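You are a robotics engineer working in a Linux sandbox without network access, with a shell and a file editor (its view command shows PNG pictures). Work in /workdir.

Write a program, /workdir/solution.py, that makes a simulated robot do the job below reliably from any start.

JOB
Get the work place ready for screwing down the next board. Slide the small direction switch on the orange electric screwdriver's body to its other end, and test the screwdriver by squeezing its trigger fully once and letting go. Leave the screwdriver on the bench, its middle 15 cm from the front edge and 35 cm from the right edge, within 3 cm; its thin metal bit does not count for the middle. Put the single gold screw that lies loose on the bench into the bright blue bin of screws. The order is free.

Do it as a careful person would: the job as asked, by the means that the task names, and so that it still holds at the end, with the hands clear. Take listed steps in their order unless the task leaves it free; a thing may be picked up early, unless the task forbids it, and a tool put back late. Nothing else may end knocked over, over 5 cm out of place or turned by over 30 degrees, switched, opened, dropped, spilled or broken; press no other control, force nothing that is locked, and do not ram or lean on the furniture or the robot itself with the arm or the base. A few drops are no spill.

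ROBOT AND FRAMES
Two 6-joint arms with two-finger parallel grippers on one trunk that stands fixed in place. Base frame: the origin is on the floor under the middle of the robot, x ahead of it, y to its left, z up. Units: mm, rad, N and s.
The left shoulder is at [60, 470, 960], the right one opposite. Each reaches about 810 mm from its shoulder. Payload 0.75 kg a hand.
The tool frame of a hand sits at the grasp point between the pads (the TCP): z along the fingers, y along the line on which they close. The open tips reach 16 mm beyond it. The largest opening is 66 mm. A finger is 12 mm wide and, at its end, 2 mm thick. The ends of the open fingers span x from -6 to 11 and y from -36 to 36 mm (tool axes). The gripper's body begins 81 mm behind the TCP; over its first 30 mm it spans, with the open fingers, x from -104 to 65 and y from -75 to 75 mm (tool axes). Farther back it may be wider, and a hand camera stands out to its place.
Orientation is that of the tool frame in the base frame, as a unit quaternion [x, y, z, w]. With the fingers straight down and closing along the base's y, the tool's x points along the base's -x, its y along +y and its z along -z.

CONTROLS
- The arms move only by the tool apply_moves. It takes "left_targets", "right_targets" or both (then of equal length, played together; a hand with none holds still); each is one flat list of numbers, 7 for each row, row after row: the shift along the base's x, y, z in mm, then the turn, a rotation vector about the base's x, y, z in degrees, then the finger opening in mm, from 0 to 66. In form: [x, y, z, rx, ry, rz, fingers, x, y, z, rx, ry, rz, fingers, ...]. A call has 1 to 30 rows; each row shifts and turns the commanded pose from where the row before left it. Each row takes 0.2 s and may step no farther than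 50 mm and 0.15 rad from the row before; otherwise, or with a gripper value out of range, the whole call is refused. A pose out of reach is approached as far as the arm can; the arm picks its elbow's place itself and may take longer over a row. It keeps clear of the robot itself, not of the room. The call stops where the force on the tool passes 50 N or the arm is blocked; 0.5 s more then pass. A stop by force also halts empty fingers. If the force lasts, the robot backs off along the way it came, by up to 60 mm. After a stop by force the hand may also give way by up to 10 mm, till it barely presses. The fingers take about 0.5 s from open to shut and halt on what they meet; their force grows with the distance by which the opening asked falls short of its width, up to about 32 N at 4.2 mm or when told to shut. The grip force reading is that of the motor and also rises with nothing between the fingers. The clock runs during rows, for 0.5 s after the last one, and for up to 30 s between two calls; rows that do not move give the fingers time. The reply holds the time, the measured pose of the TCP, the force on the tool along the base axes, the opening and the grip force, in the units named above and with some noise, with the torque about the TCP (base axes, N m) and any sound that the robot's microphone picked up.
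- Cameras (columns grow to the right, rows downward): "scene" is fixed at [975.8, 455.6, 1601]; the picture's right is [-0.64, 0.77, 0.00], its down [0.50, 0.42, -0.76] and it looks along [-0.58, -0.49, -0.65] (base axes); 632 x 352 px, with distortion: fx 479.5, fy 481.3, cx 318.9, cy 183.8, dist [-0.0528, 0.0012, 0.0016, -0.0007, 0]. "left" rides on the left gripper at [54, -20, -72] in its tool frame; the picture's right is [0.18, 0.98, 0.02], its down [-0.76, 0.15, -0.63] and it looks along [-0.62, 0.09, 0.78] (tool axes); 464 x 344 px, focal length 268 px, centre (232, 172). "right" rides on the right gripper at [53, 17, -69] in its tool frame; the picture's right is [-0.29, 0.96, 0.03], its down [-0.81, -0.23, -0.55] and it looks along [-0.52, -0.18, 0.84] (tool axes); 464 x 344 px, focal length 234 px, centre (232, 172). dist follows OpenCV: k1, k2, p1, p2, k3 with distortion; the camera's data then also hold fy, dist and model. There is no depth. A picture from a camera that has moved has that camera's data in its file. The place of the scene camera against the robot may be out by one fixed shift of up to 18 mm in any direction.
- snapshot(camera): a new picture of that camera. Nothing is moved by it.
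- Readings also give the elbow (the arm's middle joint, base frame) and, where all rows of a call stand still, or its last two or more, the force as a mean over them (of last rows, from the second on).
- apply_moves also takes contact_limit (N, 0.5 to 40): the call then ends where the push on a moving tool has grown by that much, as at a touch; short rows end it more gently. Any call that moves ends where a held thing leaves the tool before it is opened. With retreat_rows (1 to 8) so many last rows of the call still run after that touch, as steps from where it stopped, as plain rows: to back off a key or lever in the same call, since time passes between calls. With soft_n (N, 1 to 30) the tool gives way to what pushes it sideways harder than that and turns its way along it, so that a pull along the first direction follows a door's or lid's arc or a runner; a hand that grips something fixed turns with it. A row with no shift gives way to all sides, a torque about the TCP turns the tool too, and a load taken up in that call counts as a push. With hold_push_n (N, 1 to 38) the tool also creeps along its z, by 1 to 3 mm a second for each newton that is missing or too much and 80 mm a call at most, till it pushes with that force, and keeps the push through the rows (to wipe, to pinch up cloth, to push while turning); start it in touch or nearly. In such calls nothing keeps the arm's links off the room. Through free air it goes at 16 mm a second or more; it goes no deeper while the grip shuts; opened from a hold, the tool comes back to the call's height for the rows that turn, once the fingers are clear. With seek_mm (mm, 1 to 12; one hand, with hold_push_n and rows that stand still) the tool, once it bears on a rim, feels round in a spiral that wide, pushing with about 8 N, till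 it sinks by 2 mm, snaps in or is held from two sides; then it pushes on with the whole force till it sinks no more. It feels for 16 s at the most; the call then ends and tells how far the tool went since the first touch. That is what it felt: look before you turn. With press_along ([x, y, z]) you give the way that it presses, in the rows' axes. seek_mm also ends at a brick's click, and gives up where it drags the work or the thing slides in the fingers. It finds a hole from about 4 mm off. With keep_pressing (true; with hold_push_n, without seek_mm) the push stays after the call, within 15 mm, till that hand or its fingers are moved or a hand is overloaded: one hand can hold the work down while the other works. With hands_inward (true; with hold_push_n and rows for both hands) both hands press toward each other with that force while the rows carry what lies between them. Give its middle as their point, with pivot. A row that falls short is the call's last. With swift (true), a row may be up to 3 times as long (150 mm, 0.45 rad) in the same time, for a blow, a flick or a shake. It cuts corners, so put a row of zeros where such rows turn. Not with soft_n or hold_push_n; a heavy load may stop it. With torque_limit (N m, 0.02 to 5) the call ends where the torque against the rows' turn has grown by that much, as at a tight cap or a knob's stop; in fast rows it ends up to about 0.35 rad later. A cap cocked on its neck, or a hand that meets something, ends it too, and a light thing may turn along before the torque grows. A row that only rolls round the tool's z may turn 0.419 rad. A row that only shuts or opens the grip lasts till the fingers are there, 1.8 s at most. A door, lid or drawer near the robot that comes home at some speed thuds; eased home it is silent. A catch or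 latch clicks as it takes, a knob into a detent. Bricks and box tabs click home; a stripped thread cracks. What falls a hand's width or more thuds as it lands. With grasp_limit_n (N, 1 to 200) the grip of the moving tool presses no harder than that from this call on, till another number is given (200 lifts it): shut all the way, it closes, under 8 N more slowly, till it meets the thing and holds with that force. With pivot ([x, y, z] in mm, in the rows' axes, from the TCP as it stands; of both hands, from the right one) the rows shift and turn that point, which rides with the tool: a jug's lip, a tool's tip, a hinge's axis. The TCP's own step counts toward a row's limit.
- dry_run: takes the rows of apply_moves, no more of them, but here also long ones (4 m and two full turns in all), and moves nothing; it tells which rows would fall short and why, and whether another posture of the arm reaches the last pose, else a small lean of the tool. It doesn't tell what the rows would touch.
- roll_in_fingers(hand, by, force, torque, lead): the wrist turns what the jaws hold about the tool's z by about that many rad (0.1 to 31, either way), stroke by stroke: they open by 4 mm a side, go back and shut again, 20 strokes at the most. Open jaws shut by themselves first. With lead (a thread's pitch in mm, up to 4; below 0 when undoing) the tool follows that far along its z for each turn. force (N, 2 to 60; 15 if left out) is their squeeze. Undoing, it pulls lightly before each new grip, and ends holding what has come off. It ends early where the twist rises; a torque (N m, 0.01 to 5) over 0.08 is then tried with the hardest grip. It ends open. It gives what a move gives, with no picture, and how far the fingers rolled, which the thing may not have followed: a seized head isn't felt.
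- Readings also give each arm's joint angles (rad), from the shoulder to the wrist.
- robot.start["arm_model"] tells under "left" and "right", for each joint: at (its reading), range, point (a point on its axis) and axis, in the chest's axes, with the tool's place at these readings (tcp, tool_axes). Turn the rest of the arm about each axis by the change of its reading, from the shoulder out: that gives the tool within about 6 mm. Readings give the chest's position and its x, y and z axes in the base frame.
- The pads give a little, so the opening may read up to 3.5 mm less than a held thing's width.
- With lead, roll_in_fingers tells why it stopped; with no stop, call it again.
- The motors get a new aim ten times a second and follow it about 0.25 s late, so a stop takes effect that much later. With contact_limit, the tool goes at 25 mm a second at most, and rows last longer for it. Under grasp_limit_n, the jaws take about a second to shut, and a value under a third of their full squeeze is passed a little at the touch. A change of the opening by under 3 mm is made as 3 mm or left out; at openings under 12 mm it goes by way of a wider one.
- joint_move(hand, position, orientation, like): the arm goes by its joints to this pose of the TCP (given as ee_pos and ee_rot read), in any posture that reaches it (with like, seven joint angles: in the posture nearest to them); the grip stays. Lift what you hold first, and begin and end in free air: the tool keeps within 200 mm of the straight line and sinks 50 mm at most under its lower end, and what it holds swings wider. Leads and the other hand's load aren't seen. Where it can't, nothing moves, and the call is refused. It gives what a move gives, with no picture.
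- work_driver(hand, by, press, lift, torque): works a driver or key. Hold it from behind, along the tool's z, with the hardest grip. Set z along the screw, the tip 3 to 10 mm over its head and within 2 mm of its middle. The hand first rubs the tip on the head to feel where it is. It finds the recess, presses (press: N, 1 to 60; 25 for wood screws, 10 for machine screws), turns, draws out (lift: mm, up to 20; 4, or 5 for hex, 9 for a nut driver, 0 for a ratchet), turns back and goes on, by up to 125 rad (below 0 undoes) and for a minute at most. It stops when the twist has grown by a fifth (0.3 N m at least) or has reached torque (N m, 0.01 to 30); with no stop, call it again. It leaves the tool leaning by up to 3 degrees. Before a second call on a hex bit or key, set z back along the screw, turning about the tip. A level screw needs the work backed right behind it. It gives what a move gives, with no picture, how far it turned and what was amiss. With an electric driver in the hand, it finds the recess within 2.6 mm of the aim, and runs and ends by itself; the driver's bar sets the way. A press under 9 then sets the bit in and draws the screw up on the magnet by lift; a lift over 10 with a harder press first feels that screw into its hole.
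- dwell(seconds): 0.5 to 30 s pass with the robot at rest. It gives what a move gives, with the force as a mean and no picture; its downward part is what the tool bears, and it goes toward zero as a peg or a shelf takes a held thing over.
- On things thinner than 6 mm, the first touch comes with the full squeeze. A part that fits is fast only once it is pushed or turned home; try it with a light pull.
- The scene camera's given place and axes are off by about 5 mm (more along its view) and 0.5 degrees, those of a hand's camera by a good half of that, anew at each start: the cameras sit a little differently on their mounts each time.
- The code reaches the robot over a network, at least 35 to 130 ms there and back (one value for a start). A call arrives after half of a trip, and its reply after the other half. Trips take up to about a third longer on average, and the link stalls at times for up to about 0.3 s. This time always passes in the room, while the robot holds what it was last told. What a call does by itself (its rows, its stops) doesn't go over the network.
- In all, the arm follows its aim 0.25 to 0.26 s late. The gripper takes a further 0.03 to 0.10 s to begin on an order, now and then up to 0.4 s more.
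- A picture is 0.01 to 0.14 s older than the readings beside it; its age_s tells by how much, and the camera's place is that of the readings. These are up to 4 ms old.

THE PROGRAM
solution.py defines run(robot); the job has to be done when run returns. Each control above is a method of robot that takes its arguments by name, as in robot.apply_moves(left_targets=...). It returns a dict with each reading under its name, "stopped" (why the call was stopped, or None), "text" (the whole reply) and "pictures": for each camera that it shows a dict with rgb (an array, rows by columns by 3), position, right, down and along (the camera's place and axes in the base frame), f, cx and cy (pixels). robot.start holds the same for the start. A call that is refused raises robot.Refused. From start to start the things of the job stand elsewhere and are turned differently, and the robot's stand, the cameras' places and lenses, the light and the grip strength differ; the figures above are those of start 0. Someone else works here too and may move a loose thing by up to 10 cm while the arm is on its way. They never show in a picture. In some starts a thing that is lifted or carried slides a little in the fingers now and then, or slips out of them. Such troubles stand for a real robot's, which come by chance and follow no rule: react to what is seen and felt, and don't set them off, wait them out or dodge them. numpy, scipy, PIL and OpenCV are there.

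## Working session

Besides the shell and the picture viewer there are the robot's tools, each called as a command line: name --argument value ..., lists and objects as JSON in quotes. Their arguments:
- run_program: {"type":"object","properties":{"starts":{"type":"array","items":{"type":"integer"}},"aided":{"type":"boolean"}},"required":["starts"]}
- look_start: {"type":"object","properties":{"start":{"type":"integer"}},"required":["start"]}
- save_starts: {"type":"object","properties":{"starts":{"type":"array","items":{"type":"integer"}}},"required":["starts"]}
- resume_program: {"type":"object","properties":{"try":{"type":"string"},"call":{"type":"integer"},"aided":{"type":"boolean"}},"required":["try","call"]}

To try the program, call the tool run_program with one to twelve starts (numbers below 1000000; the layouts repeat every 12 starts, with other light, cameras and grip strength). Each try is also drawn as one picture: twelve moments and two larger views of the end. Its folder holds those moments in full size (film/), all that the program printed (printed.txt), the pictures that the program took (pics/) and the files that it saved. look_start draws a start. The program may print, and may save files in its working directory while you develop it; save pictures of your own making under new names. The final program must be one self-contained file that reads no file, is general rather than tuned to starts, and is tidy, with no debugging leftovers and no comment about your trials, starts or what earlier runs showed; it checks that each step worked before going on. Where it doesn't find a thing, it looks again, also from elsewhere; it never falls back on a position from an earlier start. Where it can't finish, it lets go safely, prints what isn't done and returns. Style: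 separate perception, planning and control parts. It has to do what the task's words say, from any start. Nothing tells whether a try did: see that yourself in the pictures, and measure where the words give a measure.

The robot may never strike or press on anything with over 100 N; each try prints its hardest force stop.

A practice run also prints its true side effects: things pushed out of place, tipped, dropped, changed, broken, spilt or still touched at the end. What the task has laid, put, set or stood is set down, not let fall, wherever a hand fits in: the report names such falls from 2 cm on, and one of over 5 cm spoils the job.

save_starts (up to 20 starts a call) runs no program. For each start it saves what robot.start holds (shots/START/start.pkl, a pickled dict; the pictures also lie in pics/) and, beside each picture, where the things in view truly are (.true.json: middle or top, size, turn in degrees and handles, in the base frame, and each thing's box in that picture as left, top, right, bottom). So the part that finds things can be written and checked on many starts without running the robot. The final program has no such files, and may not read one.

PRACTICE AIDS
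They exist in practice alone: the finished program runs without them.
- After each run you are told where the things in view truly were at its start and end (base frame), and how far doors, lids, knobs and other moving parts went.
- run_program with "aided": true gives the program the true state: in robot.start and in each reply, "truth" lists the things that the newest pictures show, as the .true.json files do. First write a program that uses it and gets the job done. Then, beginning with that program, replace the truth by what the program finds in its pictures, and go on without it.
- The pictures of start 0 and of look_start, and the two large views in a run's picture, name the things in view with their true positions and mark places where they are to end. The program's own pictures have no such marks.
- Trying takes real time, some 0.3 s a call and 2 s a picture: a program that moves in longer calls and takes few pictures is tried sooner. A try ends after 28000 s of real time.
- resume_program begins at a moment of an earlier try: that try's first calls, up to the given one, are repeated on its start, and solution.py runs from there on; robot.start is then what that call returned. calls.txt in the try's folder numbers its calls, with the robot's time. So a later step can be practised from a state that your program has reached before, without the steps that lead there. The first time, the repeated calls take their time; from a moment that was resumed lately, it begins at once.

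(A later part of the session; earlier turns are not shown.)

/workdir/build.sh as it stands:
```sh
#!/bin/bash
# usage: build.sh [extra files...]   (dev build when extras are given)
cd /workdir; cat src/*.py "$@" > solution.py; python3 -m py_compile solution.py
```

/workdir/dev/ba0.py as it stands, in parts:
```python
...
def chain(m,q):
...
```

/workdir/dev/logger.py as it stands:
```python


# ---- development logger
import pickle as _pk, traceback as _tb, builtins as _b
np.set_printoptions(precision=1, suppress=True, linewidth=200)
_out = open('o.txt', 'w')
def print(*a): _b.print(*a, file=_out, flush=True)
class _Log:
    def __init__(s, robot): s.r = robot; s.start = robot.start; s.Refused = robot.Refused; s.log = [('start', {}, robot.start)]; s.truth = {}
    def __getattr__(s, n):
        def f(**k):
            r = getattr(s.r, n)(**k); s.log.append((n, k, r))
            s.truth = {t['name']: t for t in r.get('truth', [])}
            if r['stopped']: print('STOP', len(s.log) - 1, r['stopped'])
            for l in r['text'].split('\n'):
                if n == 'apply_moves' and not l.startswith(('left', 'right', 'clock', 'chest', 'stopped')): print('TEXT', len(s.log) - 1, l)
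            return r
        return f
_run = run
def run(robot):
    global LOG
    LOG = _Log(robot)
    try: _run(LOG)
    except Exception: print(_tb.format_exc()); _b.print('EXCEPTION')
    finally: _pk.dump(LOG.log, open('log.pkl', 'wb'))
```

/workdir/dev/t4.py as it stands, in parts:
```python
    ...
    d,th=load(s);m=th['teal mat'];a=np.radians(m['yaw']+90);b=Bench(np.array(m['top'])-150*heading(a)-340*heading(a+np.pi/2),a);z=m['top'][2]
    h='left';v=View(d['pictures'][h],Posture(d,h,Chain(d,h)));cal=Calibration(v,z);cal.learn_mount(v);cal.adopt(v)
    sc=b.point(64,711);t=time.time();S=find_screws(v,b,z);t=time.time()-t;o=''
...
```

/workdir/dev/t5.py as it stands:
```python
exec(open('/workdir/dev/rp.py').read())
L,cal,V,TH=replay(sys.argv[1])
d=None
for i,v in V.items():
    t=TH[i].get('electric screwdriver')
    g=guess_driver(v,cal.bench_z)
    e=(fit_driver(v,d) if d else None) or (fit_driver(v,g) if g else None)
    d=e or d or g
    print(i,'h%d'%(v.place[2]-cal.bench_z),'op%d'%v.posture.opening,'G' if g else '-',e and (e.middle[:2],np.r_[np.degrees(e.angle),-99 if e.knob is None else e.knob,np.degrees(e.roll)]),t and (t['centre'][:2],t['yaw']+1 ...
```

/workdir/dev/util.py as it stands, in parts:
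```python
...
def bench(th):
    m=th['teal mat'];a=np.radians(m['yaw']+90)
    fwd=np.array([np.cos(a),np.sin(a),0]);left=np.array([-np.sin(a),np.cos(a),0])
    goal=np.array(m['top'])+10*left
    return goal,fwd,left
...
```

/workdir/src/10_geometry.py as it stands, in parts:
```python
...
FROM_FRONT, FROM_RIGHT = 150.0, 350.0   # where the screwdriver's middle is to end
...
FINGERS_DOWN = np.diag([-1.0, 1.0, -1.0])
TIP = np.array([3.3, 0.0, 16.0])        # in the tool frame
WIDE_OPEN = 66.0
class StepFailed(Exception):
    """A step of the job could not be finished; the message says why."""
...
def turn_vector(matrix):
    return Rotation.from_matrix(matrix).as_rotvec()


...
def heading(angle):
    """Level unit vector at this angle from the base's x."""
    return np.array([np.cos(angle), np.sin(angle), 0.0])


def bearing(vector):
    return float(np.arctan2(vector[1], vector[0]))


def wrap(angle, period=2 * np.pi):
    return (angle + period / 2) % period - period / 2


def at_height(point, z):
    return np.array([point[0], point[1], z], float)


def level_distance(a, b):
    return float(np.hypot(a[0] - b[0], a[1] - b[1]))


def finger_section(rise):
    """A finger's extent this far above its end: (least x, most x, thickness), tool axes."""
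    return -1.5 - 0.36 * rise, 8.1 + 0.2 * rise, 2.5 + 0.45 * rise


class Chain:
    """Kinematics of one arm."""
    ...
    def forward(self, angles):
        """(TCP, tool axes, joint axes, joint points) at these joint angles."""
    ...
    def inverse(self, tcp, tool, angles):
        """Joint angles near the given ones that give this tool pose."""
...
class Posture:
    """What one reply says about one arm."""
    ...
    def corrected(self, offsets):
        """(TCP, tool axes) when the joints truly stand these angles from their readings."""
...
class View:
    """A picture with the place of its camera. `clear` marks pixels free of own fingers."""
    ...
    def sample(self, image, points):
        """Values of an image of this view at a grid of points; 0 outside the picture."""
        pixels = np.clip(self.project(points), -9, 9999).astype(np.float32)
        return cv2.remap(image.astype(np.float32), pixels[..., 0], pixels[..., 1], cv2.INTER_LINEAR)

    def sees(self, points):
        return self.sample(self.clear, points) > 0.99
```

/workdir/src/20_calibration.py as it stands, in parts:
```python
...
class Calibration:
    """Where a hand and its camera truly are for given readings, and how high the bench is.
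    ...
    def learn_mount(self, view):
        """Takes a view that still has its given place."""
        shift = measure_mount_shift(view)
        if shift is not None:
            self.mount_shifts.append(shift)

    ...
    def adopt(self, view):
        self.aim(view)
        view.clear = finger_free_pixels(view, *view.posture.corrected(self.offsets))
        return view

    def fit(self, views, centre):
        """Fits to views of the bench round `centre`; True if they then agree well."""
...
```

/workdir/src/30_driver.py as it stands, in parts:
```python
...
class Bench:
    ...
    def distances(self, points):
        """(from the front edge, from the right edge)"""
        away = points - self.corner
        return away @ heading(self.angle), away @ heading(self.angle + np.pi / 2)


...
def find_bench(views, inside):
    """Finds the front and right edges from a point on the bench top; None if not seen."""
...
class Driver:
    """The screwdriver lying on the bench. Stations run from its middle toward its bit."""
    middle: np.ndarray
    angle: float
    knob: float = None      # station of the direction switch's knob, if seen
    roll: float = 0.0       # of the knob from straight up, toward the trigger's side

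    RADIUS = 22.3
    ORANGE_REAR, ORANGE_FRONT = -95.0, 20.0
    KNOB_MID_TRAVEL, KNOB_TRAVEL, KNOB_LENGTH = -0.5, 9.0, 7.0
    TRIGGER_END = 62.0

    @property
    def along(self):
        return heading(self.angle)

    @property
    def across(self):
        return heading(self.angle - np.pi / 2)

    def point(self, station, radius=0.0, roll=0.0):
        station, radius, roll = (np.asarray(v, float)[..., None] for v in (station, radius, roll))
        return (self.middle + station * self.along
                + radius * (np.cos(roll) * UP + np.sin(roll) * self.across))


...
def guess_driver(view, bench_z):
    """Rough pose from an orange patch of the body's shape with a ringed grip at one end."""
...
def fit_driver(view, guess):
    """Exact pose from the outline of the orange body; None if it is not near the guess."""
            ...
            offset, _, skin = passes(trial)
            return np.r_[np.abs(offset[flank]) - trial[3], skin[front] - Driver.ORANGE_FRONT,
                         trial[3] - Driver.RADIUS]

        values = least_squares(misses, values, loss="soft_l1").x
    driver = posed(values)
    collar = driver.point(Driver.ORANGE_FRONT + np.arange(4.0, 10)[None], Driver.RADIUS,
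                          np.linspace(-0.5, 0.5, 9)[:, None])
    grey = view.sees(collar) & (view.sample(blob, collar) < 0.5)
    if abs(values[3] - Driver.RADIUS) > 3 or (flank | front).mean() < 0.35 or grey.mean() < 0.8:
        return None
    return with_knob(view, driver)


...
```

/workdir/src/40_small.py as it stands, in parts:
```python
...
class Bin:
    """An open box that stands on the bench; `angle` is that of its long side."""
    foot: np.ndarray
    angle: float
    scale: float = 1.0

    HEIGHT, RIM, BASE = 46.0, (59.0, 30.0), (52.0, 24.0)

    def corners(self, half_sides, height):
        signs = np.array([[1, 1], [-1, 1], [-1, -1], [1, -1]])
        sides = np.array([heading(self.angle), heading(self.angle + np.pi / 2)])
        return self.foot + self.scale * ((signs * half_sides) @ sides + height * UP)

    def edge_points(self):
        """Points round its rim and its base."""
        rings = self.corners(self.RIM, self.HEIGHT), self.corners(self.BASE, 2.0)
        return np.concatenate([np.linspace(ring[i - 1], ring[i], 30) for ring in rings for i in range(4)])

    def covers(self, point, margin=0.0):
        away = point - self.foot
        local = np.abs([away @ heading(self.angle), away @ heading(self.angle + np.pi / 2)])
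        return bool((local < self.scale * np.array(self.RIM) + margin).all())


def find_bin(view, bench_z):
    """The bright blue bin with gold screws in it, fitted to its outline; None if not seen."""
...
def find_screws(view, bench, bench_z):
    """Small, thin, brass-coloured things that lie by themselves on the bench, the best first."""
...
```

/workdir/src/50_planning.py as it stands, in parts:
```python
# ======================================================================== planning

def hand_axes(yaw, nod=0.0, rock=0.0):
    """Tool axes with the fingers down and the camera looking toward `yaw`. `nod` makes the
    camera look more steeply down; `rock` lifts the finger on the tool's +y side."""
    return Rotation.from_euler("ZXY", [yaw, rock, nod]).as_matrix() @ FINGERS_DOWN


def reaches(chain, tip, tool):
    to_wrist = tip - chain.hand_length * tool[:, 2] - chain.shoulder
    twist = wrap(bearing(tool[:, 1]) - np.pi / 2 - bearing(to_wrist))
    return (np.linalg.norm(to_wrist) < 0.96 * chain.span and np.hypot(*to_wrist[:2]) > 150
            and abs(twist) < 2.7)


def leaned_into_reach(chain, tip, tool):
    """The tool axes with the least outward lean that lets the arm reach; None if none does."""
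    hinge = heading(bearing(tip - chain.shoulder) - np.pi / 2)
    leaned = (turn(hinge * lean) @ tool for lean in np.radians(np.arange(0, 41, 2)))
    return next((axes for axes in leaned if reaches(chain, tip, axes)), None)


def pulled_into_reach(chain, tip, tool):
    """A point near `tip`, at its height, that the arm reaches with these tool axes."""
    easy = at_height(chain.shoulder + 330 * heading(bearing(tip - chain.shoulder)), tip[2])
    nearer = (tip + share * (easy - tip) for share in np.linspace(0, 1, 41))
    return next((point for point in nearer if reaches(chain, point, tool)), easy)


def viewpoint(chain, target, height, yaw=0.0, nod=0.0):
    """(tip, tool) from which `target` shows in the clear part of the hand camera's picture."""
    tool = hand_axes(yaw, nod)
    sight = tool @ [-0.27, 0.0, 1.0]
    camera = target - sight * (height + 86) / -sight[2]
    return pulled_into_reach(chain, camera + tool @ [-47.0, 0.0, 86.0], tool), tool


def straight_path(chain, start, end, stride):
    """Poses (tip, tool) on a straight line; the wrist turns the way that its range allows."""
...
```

```bash
cd /workdir && cat >> src/50_planning.py <<'E'
def above(tip, tool, z):
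    """The point at height z from which the fingers point at `tip`."""
    return tip + tool[:, 2] * (z - tip[2]) / tool[2, 2]


def reachable_tool(chain, tip, choices):
    """The first of these tool axes with which the arm gets to `tip`, leaned if need be."""
    for tool in choices:
        leaned = leaned_into_reach(chain, tip, tool)
        if leaned is not None:
            return leaned
    raise StepFailed("it is out of the arm's reach")


def astride(chain, driver, centre):
    """(tip, tool) with a finger on either side of this point of the screwdriver."""
    tool = reachable_tool(chain, centre, [hand_axes(driver.angle + half) for half in (np.pi, 0)])
    return centre + tool[:, 2] * min(10, 18 - WIDE_OPEN / 2 * abs(tool[2, 1])), tool


def body_grip(chain, driver):
    return astride(chain, driver, driver.point(Driver.BALANCE))


def trigger_grip(chain, driver):
    return astride(chain, driver, driver.point(Driver.TRIGGER_END, Driver.TRIGGER_PROUD / 2, np.pi / 2))


def switch_grip(chain, driver):
    """(tip, tool) with one finger on the body and the other just clear of it beyond the knob,
    so that shutting the hand draws the knob to its other end and holds the body still."""
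    side = driver.switch_side
    station = driver.knob + side * (Driver.KNOB_LENGTH / 2 + SWITCH_GAP - SWITCH_OPENING / 2)
    tip = driver.point(station, Driver.RADIUS + 0.7, driver.roll)
    ways = sorted((1, -1), key=lambda way: abs(wrap(driver.angle - way * np.pi / 2)))
    return tip, reachable_tool(chain, tip, [
        hand_axes(driver.angle - way * np.pi / 2, rock=way * side * np.radians(1.6)) for way in ways])


def finger_gap(tip, tool, opening, points):
    """How far these points stay from the space that the open fingers take."""
    x, y, depth = ((points - tip) @ tool + TIP * [1, 0, 0]).T
    far, near, thick = finger_section(np.maximum(-depth, 0))
    return np.max([far - x, x - near, np.abs(y) - opening / 2 - thick], axis=0).min()


def screw_pinch(chain, screw, box):
    """(tip, tool, opening) to pinch the screw: as upright, as square to it and as wide open as
    the arm's reach and the bin's walls allow."""
    edges = box.edge_points()
    best, best_cost = None, np.inf
    for half, skew, nod, rock, opening in product((0, 180), range(-90, 90, 15), range(-35, 36, 5),
                                                  range(-15, 16, 5), (26, 18)):
        yaw = screw.angle + np.radians(half + skew)
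        tool = hand_axes(yaw, np.radians(nod), np.radians(rock))
        tip = screw.centre + UP * (opening / 2 * abs(tool[2, 1]) + 4.8 * abs(tool[2, 0]))
        room = opening - 6 - 13 * abs(np.sin(np.radians(skew)))
        cost = ((skew / 25) ** 2 + (nod / 15) ** 2 + (rock / 6) ** 2 + 30 / max(room, 0.1)
                + abs(wrap(yaw - bearing(tip - chain.shoulder))))
        if cost < best_cost and reaches(chain, tip, tool):
            cost += 2 * max(7 - finger_gap(tip, tool, opening, edges), 0) ** 1.5
            if cost < best_cost:
                best, best_cost = (tip, tool, float(opening)), cost
    if best is None:
        raise StepFailed("the screw is out of the arm's reach")
    return best


def bin_release(chain, box):
    """(tip, tool) at the bottom of the bin, the fingers opening along its length."""
    neck = box.foot + 0.7 * Bin.HEIGHT * UP
    facing = bearing(neck - chain.shoulder)
    tool = reachable_tool(chain, neck, [hand_axes(facing + wrap(box.angle + np.pi / 2 - facing, np.pi))])
    return above(neck, tool, box.foot[2] + Bin.FLOOR), tool


E
python3 - <<'E'
import re
p='/workdir/src/50_planning.py';s=open(p).read()
s=s.replace('''planning

def hand_axes''','''planning

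SWITCH_OPENING = 42.0   # of the fingers as they come down round the switch's knob
SWITCH_GAP = 6.0        # between the knob and the finger that will push it


def hand_axes''')
open(p,'w').write(s)
p='/workdir/src/30_driver.py';s=open(p).read()
s=s.replace('''    KNOB_MID_TRAVEL, KNOB_TRAVEL, KNOB_LENGTH = -0.5, 9.0, 7.0
    TRIGGER_END = 62.0
''','''    BALANCE = -3.0
    KNOB_MID_TRAVEL, KNOB_TRAVEL, KNOB_LENGTH = 0.5, 9.0, 7.0
    TRIGGER_END, TRIGGER_PROUD = 65.0, 8.0
''').replace('''    ORANGE_REAR, ORANGE_FRONT = -95.0, 20.0
''','''    ORANGE_FRONT = 20.0
''')
s=s.replace('''    def point(self, station, radius=0.0, roll=0.0):''','''    @property
    def switch_side(self):
        """+1 with the knob toward the bit, -1 with it toward the cord."""
        return 1 if self.knob > self.KNOB_MID_TRAVEL else -1

    def point(self, station, radius=0.0, roll=0.0):''')
s=s.replace('''    if abs(values[3] - Driver.RADIUS) > 3 or (flank | front).mean() < 0.35 or grey.mean() < 0.8:
        return None
''','''    stray = (np.abs(offset) > values[3] + 3) & (station > -75)
    if abs(values[3] - Driver.RADIUS) > 3 or stray.sum() > flank.sum() or grey.mean() < 0.8:
        return None
''').replace('''    grey = view.sees(collar) & (view.sample(blob, collar) < 0.5)
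''','''    grey = view.sample(blob, collar) < 0.5
''')
open(p,'w').write(s)
p='/workdir/src/10_geometry.py';s=open(p).read()
s=s.replace('''
UP = np''','''BENCH_HEIGHT = 780.0                    # nominal; each arm measures it before it goes near

UP = np''')
open(p,'w').write(s)
E
cat > src/60_control.py <<'E'
# ======================================================================== control

class Arm:
    """Moves one hand by its true pose. The joints stick, so every move is a step from where
    the hand is found to be, and exact places are come at from above."""

    CRUISE = 110.0      # height of the tip over the bench on its way from place to place

    def __init__(self, robot, side):
        self.robot, self.side = robot, side
        self.chain = Chain(robot.start, side)
        self.posture = Posture(robot.start, side, self.chain)
        self.opening = WIDE_OPEN
        first = View(robot.start["pictures"][side], self.posture)
        self.calibration = Calibration(first, BENCH_HEIGHT)
        self.calibration.learn_mount(first)

    @property
    def pose(self):
        """True (tip, tool axes)."""
        tcp, tool = self.posture.corrected(self.calibration.offsets)
        return tcp + tool @ TIP, tool

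    @property
    def tip(self):
        return self.pose[0]

    @property
    def bench_z(self):
        return self.calibration.bench_z

    def look(self, learn=False):
        view = View(self.robot.snapshot(camera=self.side)["pictures"][self.side], self.posture)
        if learn:
            self.calibration.learn_mount(view)
        return self.calibration.adopt(view)

    def look_at(self, target, height, yaw=0.0, nod=0.0, learn=False):
        """A view of a place on the bench, with the tip about this high over it."""
        self.travel(*viewpoint(self.chain, at_height(target, self.bench_z), height, yaw, nod))
        return self.look(learn)

    def _send(self, steps, **options):
        rows = [float(v) for step in steps for v in step] + [0.0] * 6 + [float(self.opening)]
        reply = self.robot.apply_moves(**{self.side + "_targets": rows}, **options)
        self.posture = Posture(reply, self.side, self.chain)
        return reply

    def _follow(self, angle_path):
        """Shifts the command as the tool shifts along these joint readings; True if unhindered."""
        poses = [self.chain.forward(angles) for angles in angle_path]
        steps = [np.r_[b[0] - a[0], np.degrees(turn_vector(b[1] @ a[1].T)), self.opening]
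                 for a, b in zip(poses, poses[1:])]
        return all(self._send(steps[i:i + 29])["stopped"] is None for i in range(0, len(steps), 29))

    def move(self, tip, tool=None, stride=30.0):
        """One straight move, `stride` mm a row; True if unhindered."""
        now, offsets = self.pose, self.calibration.offsets
        angles, angle_path = self.posture.angles + offsets, []
        for point, axes in straight_path(self.chain, now, (tip, now[1] if tool is None else tool), stride):
            angles = self.chain.inverse(point - axes @ TIP, axes, angles)
            angle_path.append(angles - offsets)
        return self._follow(angle_path)

    def rise_to(self, z):
        """Straight up. The shoulder's slack is taken up first, or the tip would drag inward."""
        start, tool = self.pose
        if start[2] < z - 5:
            self._follow([self.posture.angles, self.posture.angles - [0, 0.03, 0, 0, 0, 0]])
        for _ in range(5):
            if self.tip[2] < z - max(5, 0.15 * (z - start[2])):
                self.move(pulled_into_reach(self.chain, at_height(start, z), tool), tool, 15)

    def travel(self, tip, tool):
        """To a pose, by a way that keeps over the things on the bench."""
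        cruise = self.bench_z + self.CRUISE
        self.rise_to(cruise)
        if not self.move(above(tip, tool, max(tip[2], cruise)), tool):
            raise StepFailed(f"the {self.side} arm was stopped on its way")
        if tip[2] < cruise and not self.lower_to(tip, tool):
            raise StepFailed(f"the {self.side} hand met something on its way down")

    def park(self):
        self.travel(self.chain.shoulder * [1, 0.9, 1] + [280, 0, 60], FINGERS_DOWN)

    def lower_to(self, tip, tool):
        """Down in shrinking steps that also steer; False if the hand meets something first."""
        free_push = None
        for _ in range(14):
            z = self.tip[2]
            if z - tip[2] < 1:
                return True
            drop = min(z - tip[2], max(0.55 * (z - tip[2]), 5))
            self.move(above(tip, tool, z - drop), tool, 12)
            if self.tip[2] < z - 0.6 * drop:
                free_push = self.posture.force[2]
            elif self.posture.force[2] > (20 if free_push is None else free_push + 7):
                break
        return self.tip[2] - tip[2] < 3

    def touch_down(self, tip, tool, push):
        """Down onto a surface expected at `tip`, till the hand bears on it with `push` N."""
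        if not self.lower_to(above(tip, tool, tip[2] + 5), tool):
            return False
        free_push, moving_z = self.posture.force[2], self.tip[2]
        for _ in range(30):
            z = self.tip[2]
            steer = z > tip[2] + 2.5 and z <= moving_z
            self.move(at_height(tip if steer else self.tip, z - 1.5), tool if steer else None)
            if self.tip[2] < z - 1:
                free_push, moving_z = (free_push + self.posture.force[2]) / 2, self.tip[2]
            elif self.posture.force[2] > free_push + push:
                return True
            if self.tip[2] < tip[2] - 10:
                break
        return False

    def set_fingers(self, opening, squeeze=200.0, rate=WIDE_OPEN):
        """Opens or shuts by `rate` mm a row with at most `squeeze` N; True if a click was heard."""
        count = int(np.clip(np.ceil(abs(opening - self.opening) / rate), 1, 24))
        widths = list(np.linspace(self.opening, opening, count + 1)[1:]) + [opening] * 4
        self.opening = opening
        reply = self._send([[0] * 6 + [width] for width in widths], grasp_limit_n=squeeze)
        return "click" in str(reply.get("heard"))

    def let_go(self):
        """Sets down whatever the hand may hold, where it is, and lifts the hand clear."""
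        if self.opening == 0 and self.posture.opening > EMPTY:
            tip, tool = self.pose
            self.lower_to(at_height(tip, self.bench_z + 2), tool)
        if self.opening < WIDE_OPEN:
            self.set_fingers(min(self.posture.opening + 14, WIDE_OPEN), rate=10)
        self.rise_to(self.bench_z + self.CRUISE)


E
cat > src/70_job.py <<'E'
# ======================================================================== the job

EMPTY = 0.6

def scene_view(robot):
    return View(robot.snapshot(camera="scene")["pictures"]["scene"])


class DriverWork:
    """Measures the bench and handles the screwdriver."""

    def __init__(self, arm):
        self.arm = arm
        self.bench = self.driver = None
        self.first_knob = None

    def search(self):
        """A rough pose of the screwdriver from anywhere in front of the arm."""
        arm = self.arm
        for reach, degrees in ((450, 25), (450, 60), (450, -10), (280, 25), (620, 25), (620, 50)):
            facing = np.radians(degrees)
            view = arm.look_at(arm.chain.shoulder + reach * heading(facing), 240, facing - 0.4)
            guess = guess_driver(view, arm.bench_z) or guess_driver(scene_view(arm.robot), arm.bench_z)
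            if guess is not None:
                return guess
        raise StepFailed("the screwdriver is nowhere to be seen")

    def survey(self):
        """Calibrates the arm and finds the bench's edges, from views round the screwdriver."""
        arm, views = self.arm, []
        self.driver = self.search()
        rounds = ([(0, 0, 260, 0, 15), (-110, -230, 260, 0, 15), (-60, -250, 220, -70, 0),
                   (0, 0, 150, -70, 0), (0, 0, 110, 0, 0)],
                  [(-150, -400, 260, -40, 15), (-170, 0, 240, 20, 15), (-40, -120, 130, 40, -10)],
                  [(0, -380, 200, -90, 0), (-200, -300, 180, 0, 10), (0, 120, 180, 30, 0)])
        for looks in rounds:
            for x, y, height, yaw, nod in looks:
                views.append(arm.look_at(self.driver.middle + [x, y, 0], height,
                                         np.radians(yaw), np.radians(nod), learn=True))
            if arm.calibration.fit(views, self.driver.middle + [0, -80, 0]):
                self.bench = find_bench(views, at_height(self.driver.middle, arm.bench_z))
                if self.bench is not None:
                    return
        raise StepFailed("the bench's top and edges could not be made out")

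    def locate(self):
        """Looks at the screwdriver from the side, where its switch shows best."""
        arm = self.arm
        if arm.opening < WIDE_OPEN:
            arm.rise_to(arm.bench_z + arm.CRUISE)
            arm.set_fingers(WIDE_OPEN)
        for height, skew in ((105, 0.0), (105, 0.0), (140, 0.3), (105, -0.3), (170, 0.0)):
            yaw = wrap(self.driver.angle - np.pi / 2, np.pi) + skew
            view = arm.look_at(self.driver.point(-10), height, yaw)
            expected = replace(self.driver, middle=at_height(self.driver.middle, arm.bench_z + Driver.RADIUS))
            guess = guess_driver(view, arm.bench_z)
            seen = fit_driver(view, expected) or (guess and fit_driver(view, guess))
            self.driver = seen or guess or self.search()
            if seen and seen.knob is not None and level_distance(seen.middle, expected.middle) < 35:
                return
        raise StepFailed("the screwdriver could not be seen clearly")

    def confirm(self, tolerance):
        """Checks from where the hand is that the screwdriver still lies as it did."""
        seen = fit_driver(self.arm.look(), self.driver)
        if seen is None or level_distance(seen.middle, self.driver.middle) > tolerance:
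            raise StepFailed("the screwdriver was not where it had been seen")
        self.driver = replace(self.driver, middle=seen.middle, angle=seen.angle)

    def hover(self, grip):
        """Brings the hand over one of the planned grips; gives that grip's (tip, tool)."""
        tip, tool = grip(self.arm.chain, self.driver)
        self.arm.travel(above(tip, tool, self.arm.bench_z + 68), tool)
        self.confirm(8)
        return grip(self.arm.chain, self.driver)

    def straddle(self, grip):
        if not self.arm.lower_to(*self.hover(grip)):
            raise StepFailed("the fingers met something beside the screwdriver")
        self.confirm(6)

    def place(self):
        """Lays the screwdriver at its place, unless it lies there."""
        goal = self.bench.point(FROM_FRONT, FROM_RIGHT)
        self.locate()
        if level_distance(self.driver.middle, goal) > 12:
            self.carry_to(goal)
            self.locate()
        if level_distance(self.driver.middle, goal) > 12:
            raise StepFailed("the screwdriver did not come to rest at its place")

    def carry_to(self, goal):
        arm = self.arm
        self.straddle(body_grip)
        arm.set_fingers(0)
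        start, tool = arm.pose
        held_at = self.driver.point((start - self.driver.middle) @ self.driver.along)
        end = at_height(goal + start - self.driver.middle, start[2])
        self.require_hold()
        arm.rise_to(start[2] + 18)
        for point in np.linspace(start, end, int(level_distance(start, end) // 25) + 2)[1:]:
            self.require_hold()
            arm.move(point + 15 * UP, tool, 10)
        self.require_hold()
        arm.lower_to(end - 0.5 * UP, tool)
        arm.set_fingers(WIDE_OPEN, rate=10)

    def require_hold(self):
        if abs(self.arm.posture.opening - 2 * Driver.RADIUS) > 6:
            self.arm.rise_to(self.arm.bench_z + self.arm.CRUISE)
            raise StepFailed("the screwdriver did not stay in the hand")

    def switched(self):
        return abs(self.driver.knob - self.first_knob) > 0.85 * Driver.KNOB_TRAVEL

    def switch_over(self):
        arm = self.arm
        for push in (5, 9, 14, None):
            self.locate()
            if self.first_knob is None:
                self.first_knob = self.driver.knob
            if self.switched():
                return
            if push is None:
                break
            arm.set_fingers(SWITCH_OPENING)
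            if not arm.touch_down(*self.hover(switch_grip), push):
                raise StepFailed("the finger did not come down on the screwdriver's body")
            for opening in np.arange(SWITCH_OPENING - 8, 11, -3.6):
                if arm.set_fingers(opening, squeeze=3 * push):
                    arm.set_fingers(max(opening - 3, 12), squeeze=3 * push)
                    break
            arm.set_fingers(arm.posture.opening + 3)
        raise StepFailed("the switch did not go over")

    def test_trigger(self):
        arm = self.arm
        self.locate()
        self.straddle(trigger_grip)
        clicked = arm.set_fingers(0)
        width = arm.posture.opening
        arm.set_fingers(WIDE_OPEN, rate=10)
        if not (clicked or 37 < width < 41):
            raise StepFailed("the trigger did not go all the way in")


class ScrewWork:
    """Puts the loose screw into the bright blue bin."""

    def __init__(self, arm, bench):
        self.arm, self.bench = arm, bench
        self.box, self.views = None, []

    def survey(self):
        arm = self.arm
        arm.calibration.bench_z = self.bench.corner[2]
        centre = self.bench.point(140, self.bench.distances(np.array([450, 0, 0]))[1])
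        for x, y, height, yaw, nod in [(0, 260, 240, 0, 15), (0, 20, 240, 0, 15), (0, -80, 220, -90, 0),
                                       (0, -80, 140, -45, -15), (-40, 40, 120, -30, 0)]:
            self.views.append(arm.look_at(centre + [x, y, 0], height, np.radians(yaw), np.radians(nod), learn=True))
        print('left fit', arm.calibration.fit(self.views, centre), np.degrees(arm.calibration.errors[:9]), arm.bench_z, len(arm.calibration.mount_shifts))

    def put_away(self):
        arm = self.arm
        found = [find_screws(v, self.bench, arm.bench_z) for v in self.views]
        boxes = [find_bin(v, arm.bench_z) for v in self.views + [scene_view(arm.robot)]]
        for f, b in zip(found + [[]], boxes): print([(np.array(self.bench.distances(s.centre)), int(1000 * s.score)) for s in f[:3]], b)
        screw = max(sum(found, []), key=lambda s: s.score)
        box = next(b for b in boxes if b)
        def near(view):
            s = [s for s in find_screws(view, self.bench, arm.bench_z) if level_distance(s.centre, screw.centre) < 15]
            print('near', len(LOG.log) - 1, s[:1]); return s[0] if s else screw
        screw = near(arm.look_at(screw.centre, 80, 0))
        tip, tool, opening = screw_pinch(arm.chain, screw, box)
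        print('pinch', tip, np.degrees(Rotation.from_matrix(tool @ FINGERS_DOWN).as_euler('ZXY')), opening, finger_gap(tip, tool, opening, box.edge_points()))
        arm.set_fingers(opening)
        arm.travel(above(tip, tool, tip[2] + 25), tool)
        old = screw; screw = near(arm.look()); tip = tip + screw.centre - old.centre
        print('touch', arm.touch_down(tip, tool, 3), arm.tip - tip); near(arm.look())
        arm.set_fingers(0, rate=6); print('shut', arm.posture.opening, arm.tip - tip); arm.look()
        arm.rise_to(arm.bench_z + 20); print('lift', arm.posture.opening); arm.look()
        tip, tool = bin_release(arm.chain, box)
        box = find_bin(arm.look_at(box.foot, 110, bearing(tool[:, 1]) - np.pi / 2), arm.bench_z) or box; print(box, arm.posture.opening)
        tip, tool = bin_release(arm.chain, box)
        arm.travel(above(tip, tool, arm.bench_z + 65), tool)
        print(find_bin(arm.look(), arm.bench_z))
        print('in', arm.lower_to(tip, tool), arm.tip - tip, arm.posture.force, arm.posture.opening); arm.look()
        arm.set_fingers(14); arm.look()
        arm.rise_to(arm.bench_z + arm.CRUISE); arm.look()


def attempt(arm, step, tries=5):
    """Runs a step till it works, letting go safely after each failure; gives the last trouble."""
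    trouble = None
    for _ in range(tries):
        try:
            if trouble is not None:
                arm.let_go()
            return step()
        except (StepFailed, arm.robot.Refused) as error:
            trouble = error
            print('trouble', len(LOG.log) - 1, error)
    return trouble


def run(robot):
    left, right = Arm(robot, "left"), Arm(robot, "right")
    work = DriverWork(right)
    left.park()
    work.survey()
    print('right', np.degrees(right.calibration.errors[:9]), right.bench_z, work.bench)
    for step in (work.place, work.switch_over, work.test_trigger):
        print(step.__name__, len(LOG.log), attempt(right, step), work.driver)
    right.park()
    screw_work = ScrewWork(left, work.bench)
    screw_work.survey()
    print('screw', len(LOG.log), attempt(left, screw_work.put_away, 1))
    left.park()
    print('place', len(LOG.log), attempt(right, work.place), work.driver, work.bench.distances(work.driver.middle))
    right.park()
E
sed -i 's/    HEIGHT, RIM, BASE = 46.0, (59.0, 30.0), (52.0, 24.0)/    HEIGHT, FLOOR = 46.0, 9.0\n    RIM, BASE = (59.0, 30.0), (52.0, 24.0)      # half sides/' src/40_small.py
./build.sh dev/logger.py && python3 dev/t5.py 008_start4 | sed 's/array//g; s/[()]//g; s/  */ /g' | cut -c1-60 | sed -n '6,22p'
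```

```text
17 h152 op66 - [ 511.6, -244.9], [ 92.0, 5.4, 0.6] [515.0, -
22 h96 op66 - [ 511.3, -244.7], [ 91.8, 6.9, 1.2] [515.0, -2
24 h96 op43 - [ 510.4, -245.1], [ 91.9, 3.6, 0.6] [514.0, -2
28 h116 op43 - None [516.0, -251.0], 91.0 -0.0
30 h121 op43 - None [502.0, -219.0], 91.0 0.0
36 h97 op43 - None [496.0, -218.0], 91.0 0.0
38 h96 op65 - None [497.0, -218.0], 91.0 0.0
46 h184 op65 G [ 493.9, -212.4], [92.0, 5.1, -0.6] [497.0, -
52 h154 op35 G [ 494.1, -212.3], [92.1, 4.9, -1.2] [497.0, -
62 h130 op36 G [ 494.8, -211.5], [92.0, 3.6, -1.2] [497.0, -
64 h130 op32 - [ 495.0, -211.5], [ 92.0, -99.0, 0.0] [498.0,
66 h130 op29 - [ 491.7, -212.3], [ 92.0, -99.0, 0.0] [498.0,
68 h130 op25 - [ 492.5, -212.0], [ 91.9, -99.0, 0.0] [499.0,
70 h130 op22 - [ 493.2, -211.8], [ 91.9, -99.0, 0.0] [499.0,
72 h130 op17 - None [499.0, -217.0], 91.0 9.0
84 h187 op66 G [ 494.5, -211.9], [91.8, -3.9, -0.6] [498.0, 
94 h151 op66 G [ 493.8, -210.4], [91.8, -2.6, 0.6] [498.0, -
```

run_program --starts '[0,7,9]' --aided true

```text
start 0: the program ran to its end; ended at 343 s after 280 calls; force stops 0; side effects: none; picture: runs/009_start0/film.png
truly, at the start (base frame, mm): screwdriver trigger middle [585.0, -261.0, 804.0], turned to -0.0 degrees (shut 0.0, open 6.0); electric screwdriver middle [560.0, -306.0, 804.0], turned -93.0 degrees; teal mat top [542.0, -291.0, 782.0], turned -93.0 degrees; bright blue parts bin middle [474.0, 282.0, 805.0], turned -55.0 degrees; screwdriver bit middle [566.0, -164.0, 804.0], turned to -0.0 degrees (shut 0.0, open 360.0); torque ring middle [563.0, -205.0, 804.0], turned to -0.0 degrees (shut -60.0, open 60.0)
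truly, at the end (base frame, mm): screwdriver trigger middle [571.0, -233.0, 804.0], turned to -0.0 degrees (shut 0.0, open 6.0); electric screwdriver middle [546.0, -279.0, 804.0], turned -93.0 degrees; thin stray screw middle [474.0, 287.0, 800.0], turned -36.0 degrees; bright blue parts bin middle [474.0, 282.0, 805.0], turned -55.0 degrees; torque ring middle [549.0, -178.0, 804.0], turned to 0.0 degrees (shut -60.0, open 60.0); screwdriver bit middle [552.0, -137.0, 804.0], turned to -0.0 degrees (shut 0.0, open 360.0)
truly, parts that move: screwdriver trigger turns from 0 (shut) to 6 (open) degrees: -0 at the start, -0 to -0 on the way, -0 at the end; screwdriver bit turns from 0 (shut) to 360 (open) degrees: -0 at the start, -0 to -0 on the way, -0 at the end; torque ring turns from -60 (shut) to 60 (open) degrees: -0 at the start, -0 to -0 on the way, 0 at the end; direction switch slides from 0 (shut) to 9 (open) mm: 0 at the start, 0 to 9 on the way, 9 at the end; air screwdriver bit turns from 0 (shut) to 360 (open) degrees: 0 at the start, 0 to 0 on the way, 0 at the end

start 7: the program ran to its end; ended at 490 s after 390 calls; force stops 0; side effects: none; picture: runs/009_start7/film.png
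truly, at the start (base frame, mm): direction switch middle [429.0, -135.0, 828.0], slid to 0.0 (shut 0.0, open 9.0); screwdriver trigger middle [452.0, -91.0, 804.0], turned to -0.0 degrees (shut 0.0, open 6.0); electric screwdriver middle [432.0, -139.0, 804.0], turned -87.0 degrees; teal mat top [387.0, -236.0, 782.0], turned -87.0 degrees; thin stray screw middle [282.0, 131.0, 784.0], turned -87.0 degrees; bright blue parts bin middle [309.0, 215.0, 805.0], turned -142.0 degrees; screwdriver bit middle [422.0, 3.0, 804.0], turned to -0.0 degrees (shut 0.0, open 360.0); torque ring middle [424.0, -39.0, 804.0], turned to -0.0 degrees (shut -60.0, open 60.0)
truly, at the end (base frame, mm): direction switch middle [386.0, -234.0, 828.0], slid to 9.0 (shut 0.0, open 9.0); screwdriver trigger middle [406.0, -180.0, 804.0], turned to -0.0 degrees (shut 0.0, open 6.0); electric screwdriver middle [389.0, -229.0, 804.0], turned -84.0 degrees; thin stray screw middle [312.0, 216.0, 798.0], turned -76.0 degrees; bright blue parts bin middle [309.0, 215.0, 805.0], turned -142.0 degrees; torque ring middle [376.0, -129.0, 804.0], turned to 0.0 degrees (shut -60.0, open 60.0); power board middle [654.0, 377.0, 821.0], turned -84.0 degrees; screwdriver bit middle [371.0, -88.0, 804.0], turned to -11489.6 degrees (shut 0.0, open 360.0); screwdriver cord middle [695.0, -446.0, 787.0]; aluminium chassis plate middle [676.0, 355.0, 829.0], turned -84.0 degrees
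truly, parts that move: direction switch slides from 0 (shut) to 9 (open) mm: 0 at the start, 0 to 9 on the way, 9 at the end; screwdriver trigger turns from 0 (shut) to 6 (open) degrees: -0 at the start, -0 to 6 on the way, -0 at the end; screwdriver bit turns from 0 (shut) to 360 (open) degrees: -0 at the start, -11489.6 to -0 on the way, -11489.6 at the end; torque ring turns from -60 (shut) to 60 (open) degrees: -0 at the start, -0 to -0 on the way, 0 at the end; air screwdriver bit turns from 0 (shut) to 360 (open) degrees: 0 at the start, 0 to 0 on the way, 0 at the end

start 9: the program ran to its end; ended at 615 s after 569 calls; force stops 1, the hardest at 71 N; side effects: none; picture: runs/009_start9/film.png
truly, at the start (base frame, mm): direction switch middle [440.0, -389.0, 817.0], slid to 0.0 (shut 0.0, open 9.0); screwdriver trigger middle [466.0, -347.0, 792.0], turned to -0.0 degrees (shut 0.0, open 6.0); electric screwdriver middle [443.0, -393.0, 792.0], turned -91.0 degrees; teal mat top [393.0, -307.0, 770.0], turned -91.0 degrees; bright blue parts bin middle [456.0, 68.0, 793.0], turned -33.0 degrees; torque ring middle [442.0, -292.0, 792.0], turned to 0.0 degrees (shut -60.0, open 60.0); screwdriver bit middle [443.0, -251.0, 792.0], turned to -0.0 degrees (shut 0.0, open 360.0)
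truly, at the end (base frame, mm): direction switch middle [394.0, -294.0, 817.0], slid to 0.0 (shut 0.0, open 9.0); screwdriver trigger middle [420.0, -252.0, 792.0], turned to -0.0 degrees (shut 0.0, open 6.0); electric screwdriver middle [397.0, -298.0, 792.0], turned -91.0 degrees; teal mat top [393.0, -307.0, 770.0], turned -91.0 degrees; thin stray screw middle [450.0, 67.0, 784.0], turned -145.0 degrees; bright blue parts bin middle [456.0, 68.0, 793.0], turned -33.0 degrees; torque ring middle [396.0, -197.0, 792.0], turned to 0.0 degrees (shut -60.0, open 60.0); screwdriver bit middle [396.0, -156.0, 792.0], turned to 0.0 degrees (shut 0.0, open 360.0)
truly, parts that move: direction switch slides from 0 (shut) to 9 (open) mm: 0 at the start, 0 to 0.1 on the way, 0 at the end; screwdriver trigger turns from 0 (shut) to 6 (open) degrees: -0 at the start, -0 to -0 on the way, -0 at the end; torque ring turns from -60 (shut) to 60 (open) degrees: 0 at the start, 0 to 0 on the way, 0 at the end; screwdriver bit turns from 0 (shut) to 360 (open) degrees: -0 at the start, -0 to -0 on the way, 0 at the end; air screwdriver bit turns from 0 (shut) to 360 (open) degrees: 0 at the start, 0 to 0 on the way, 0 at the end
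```

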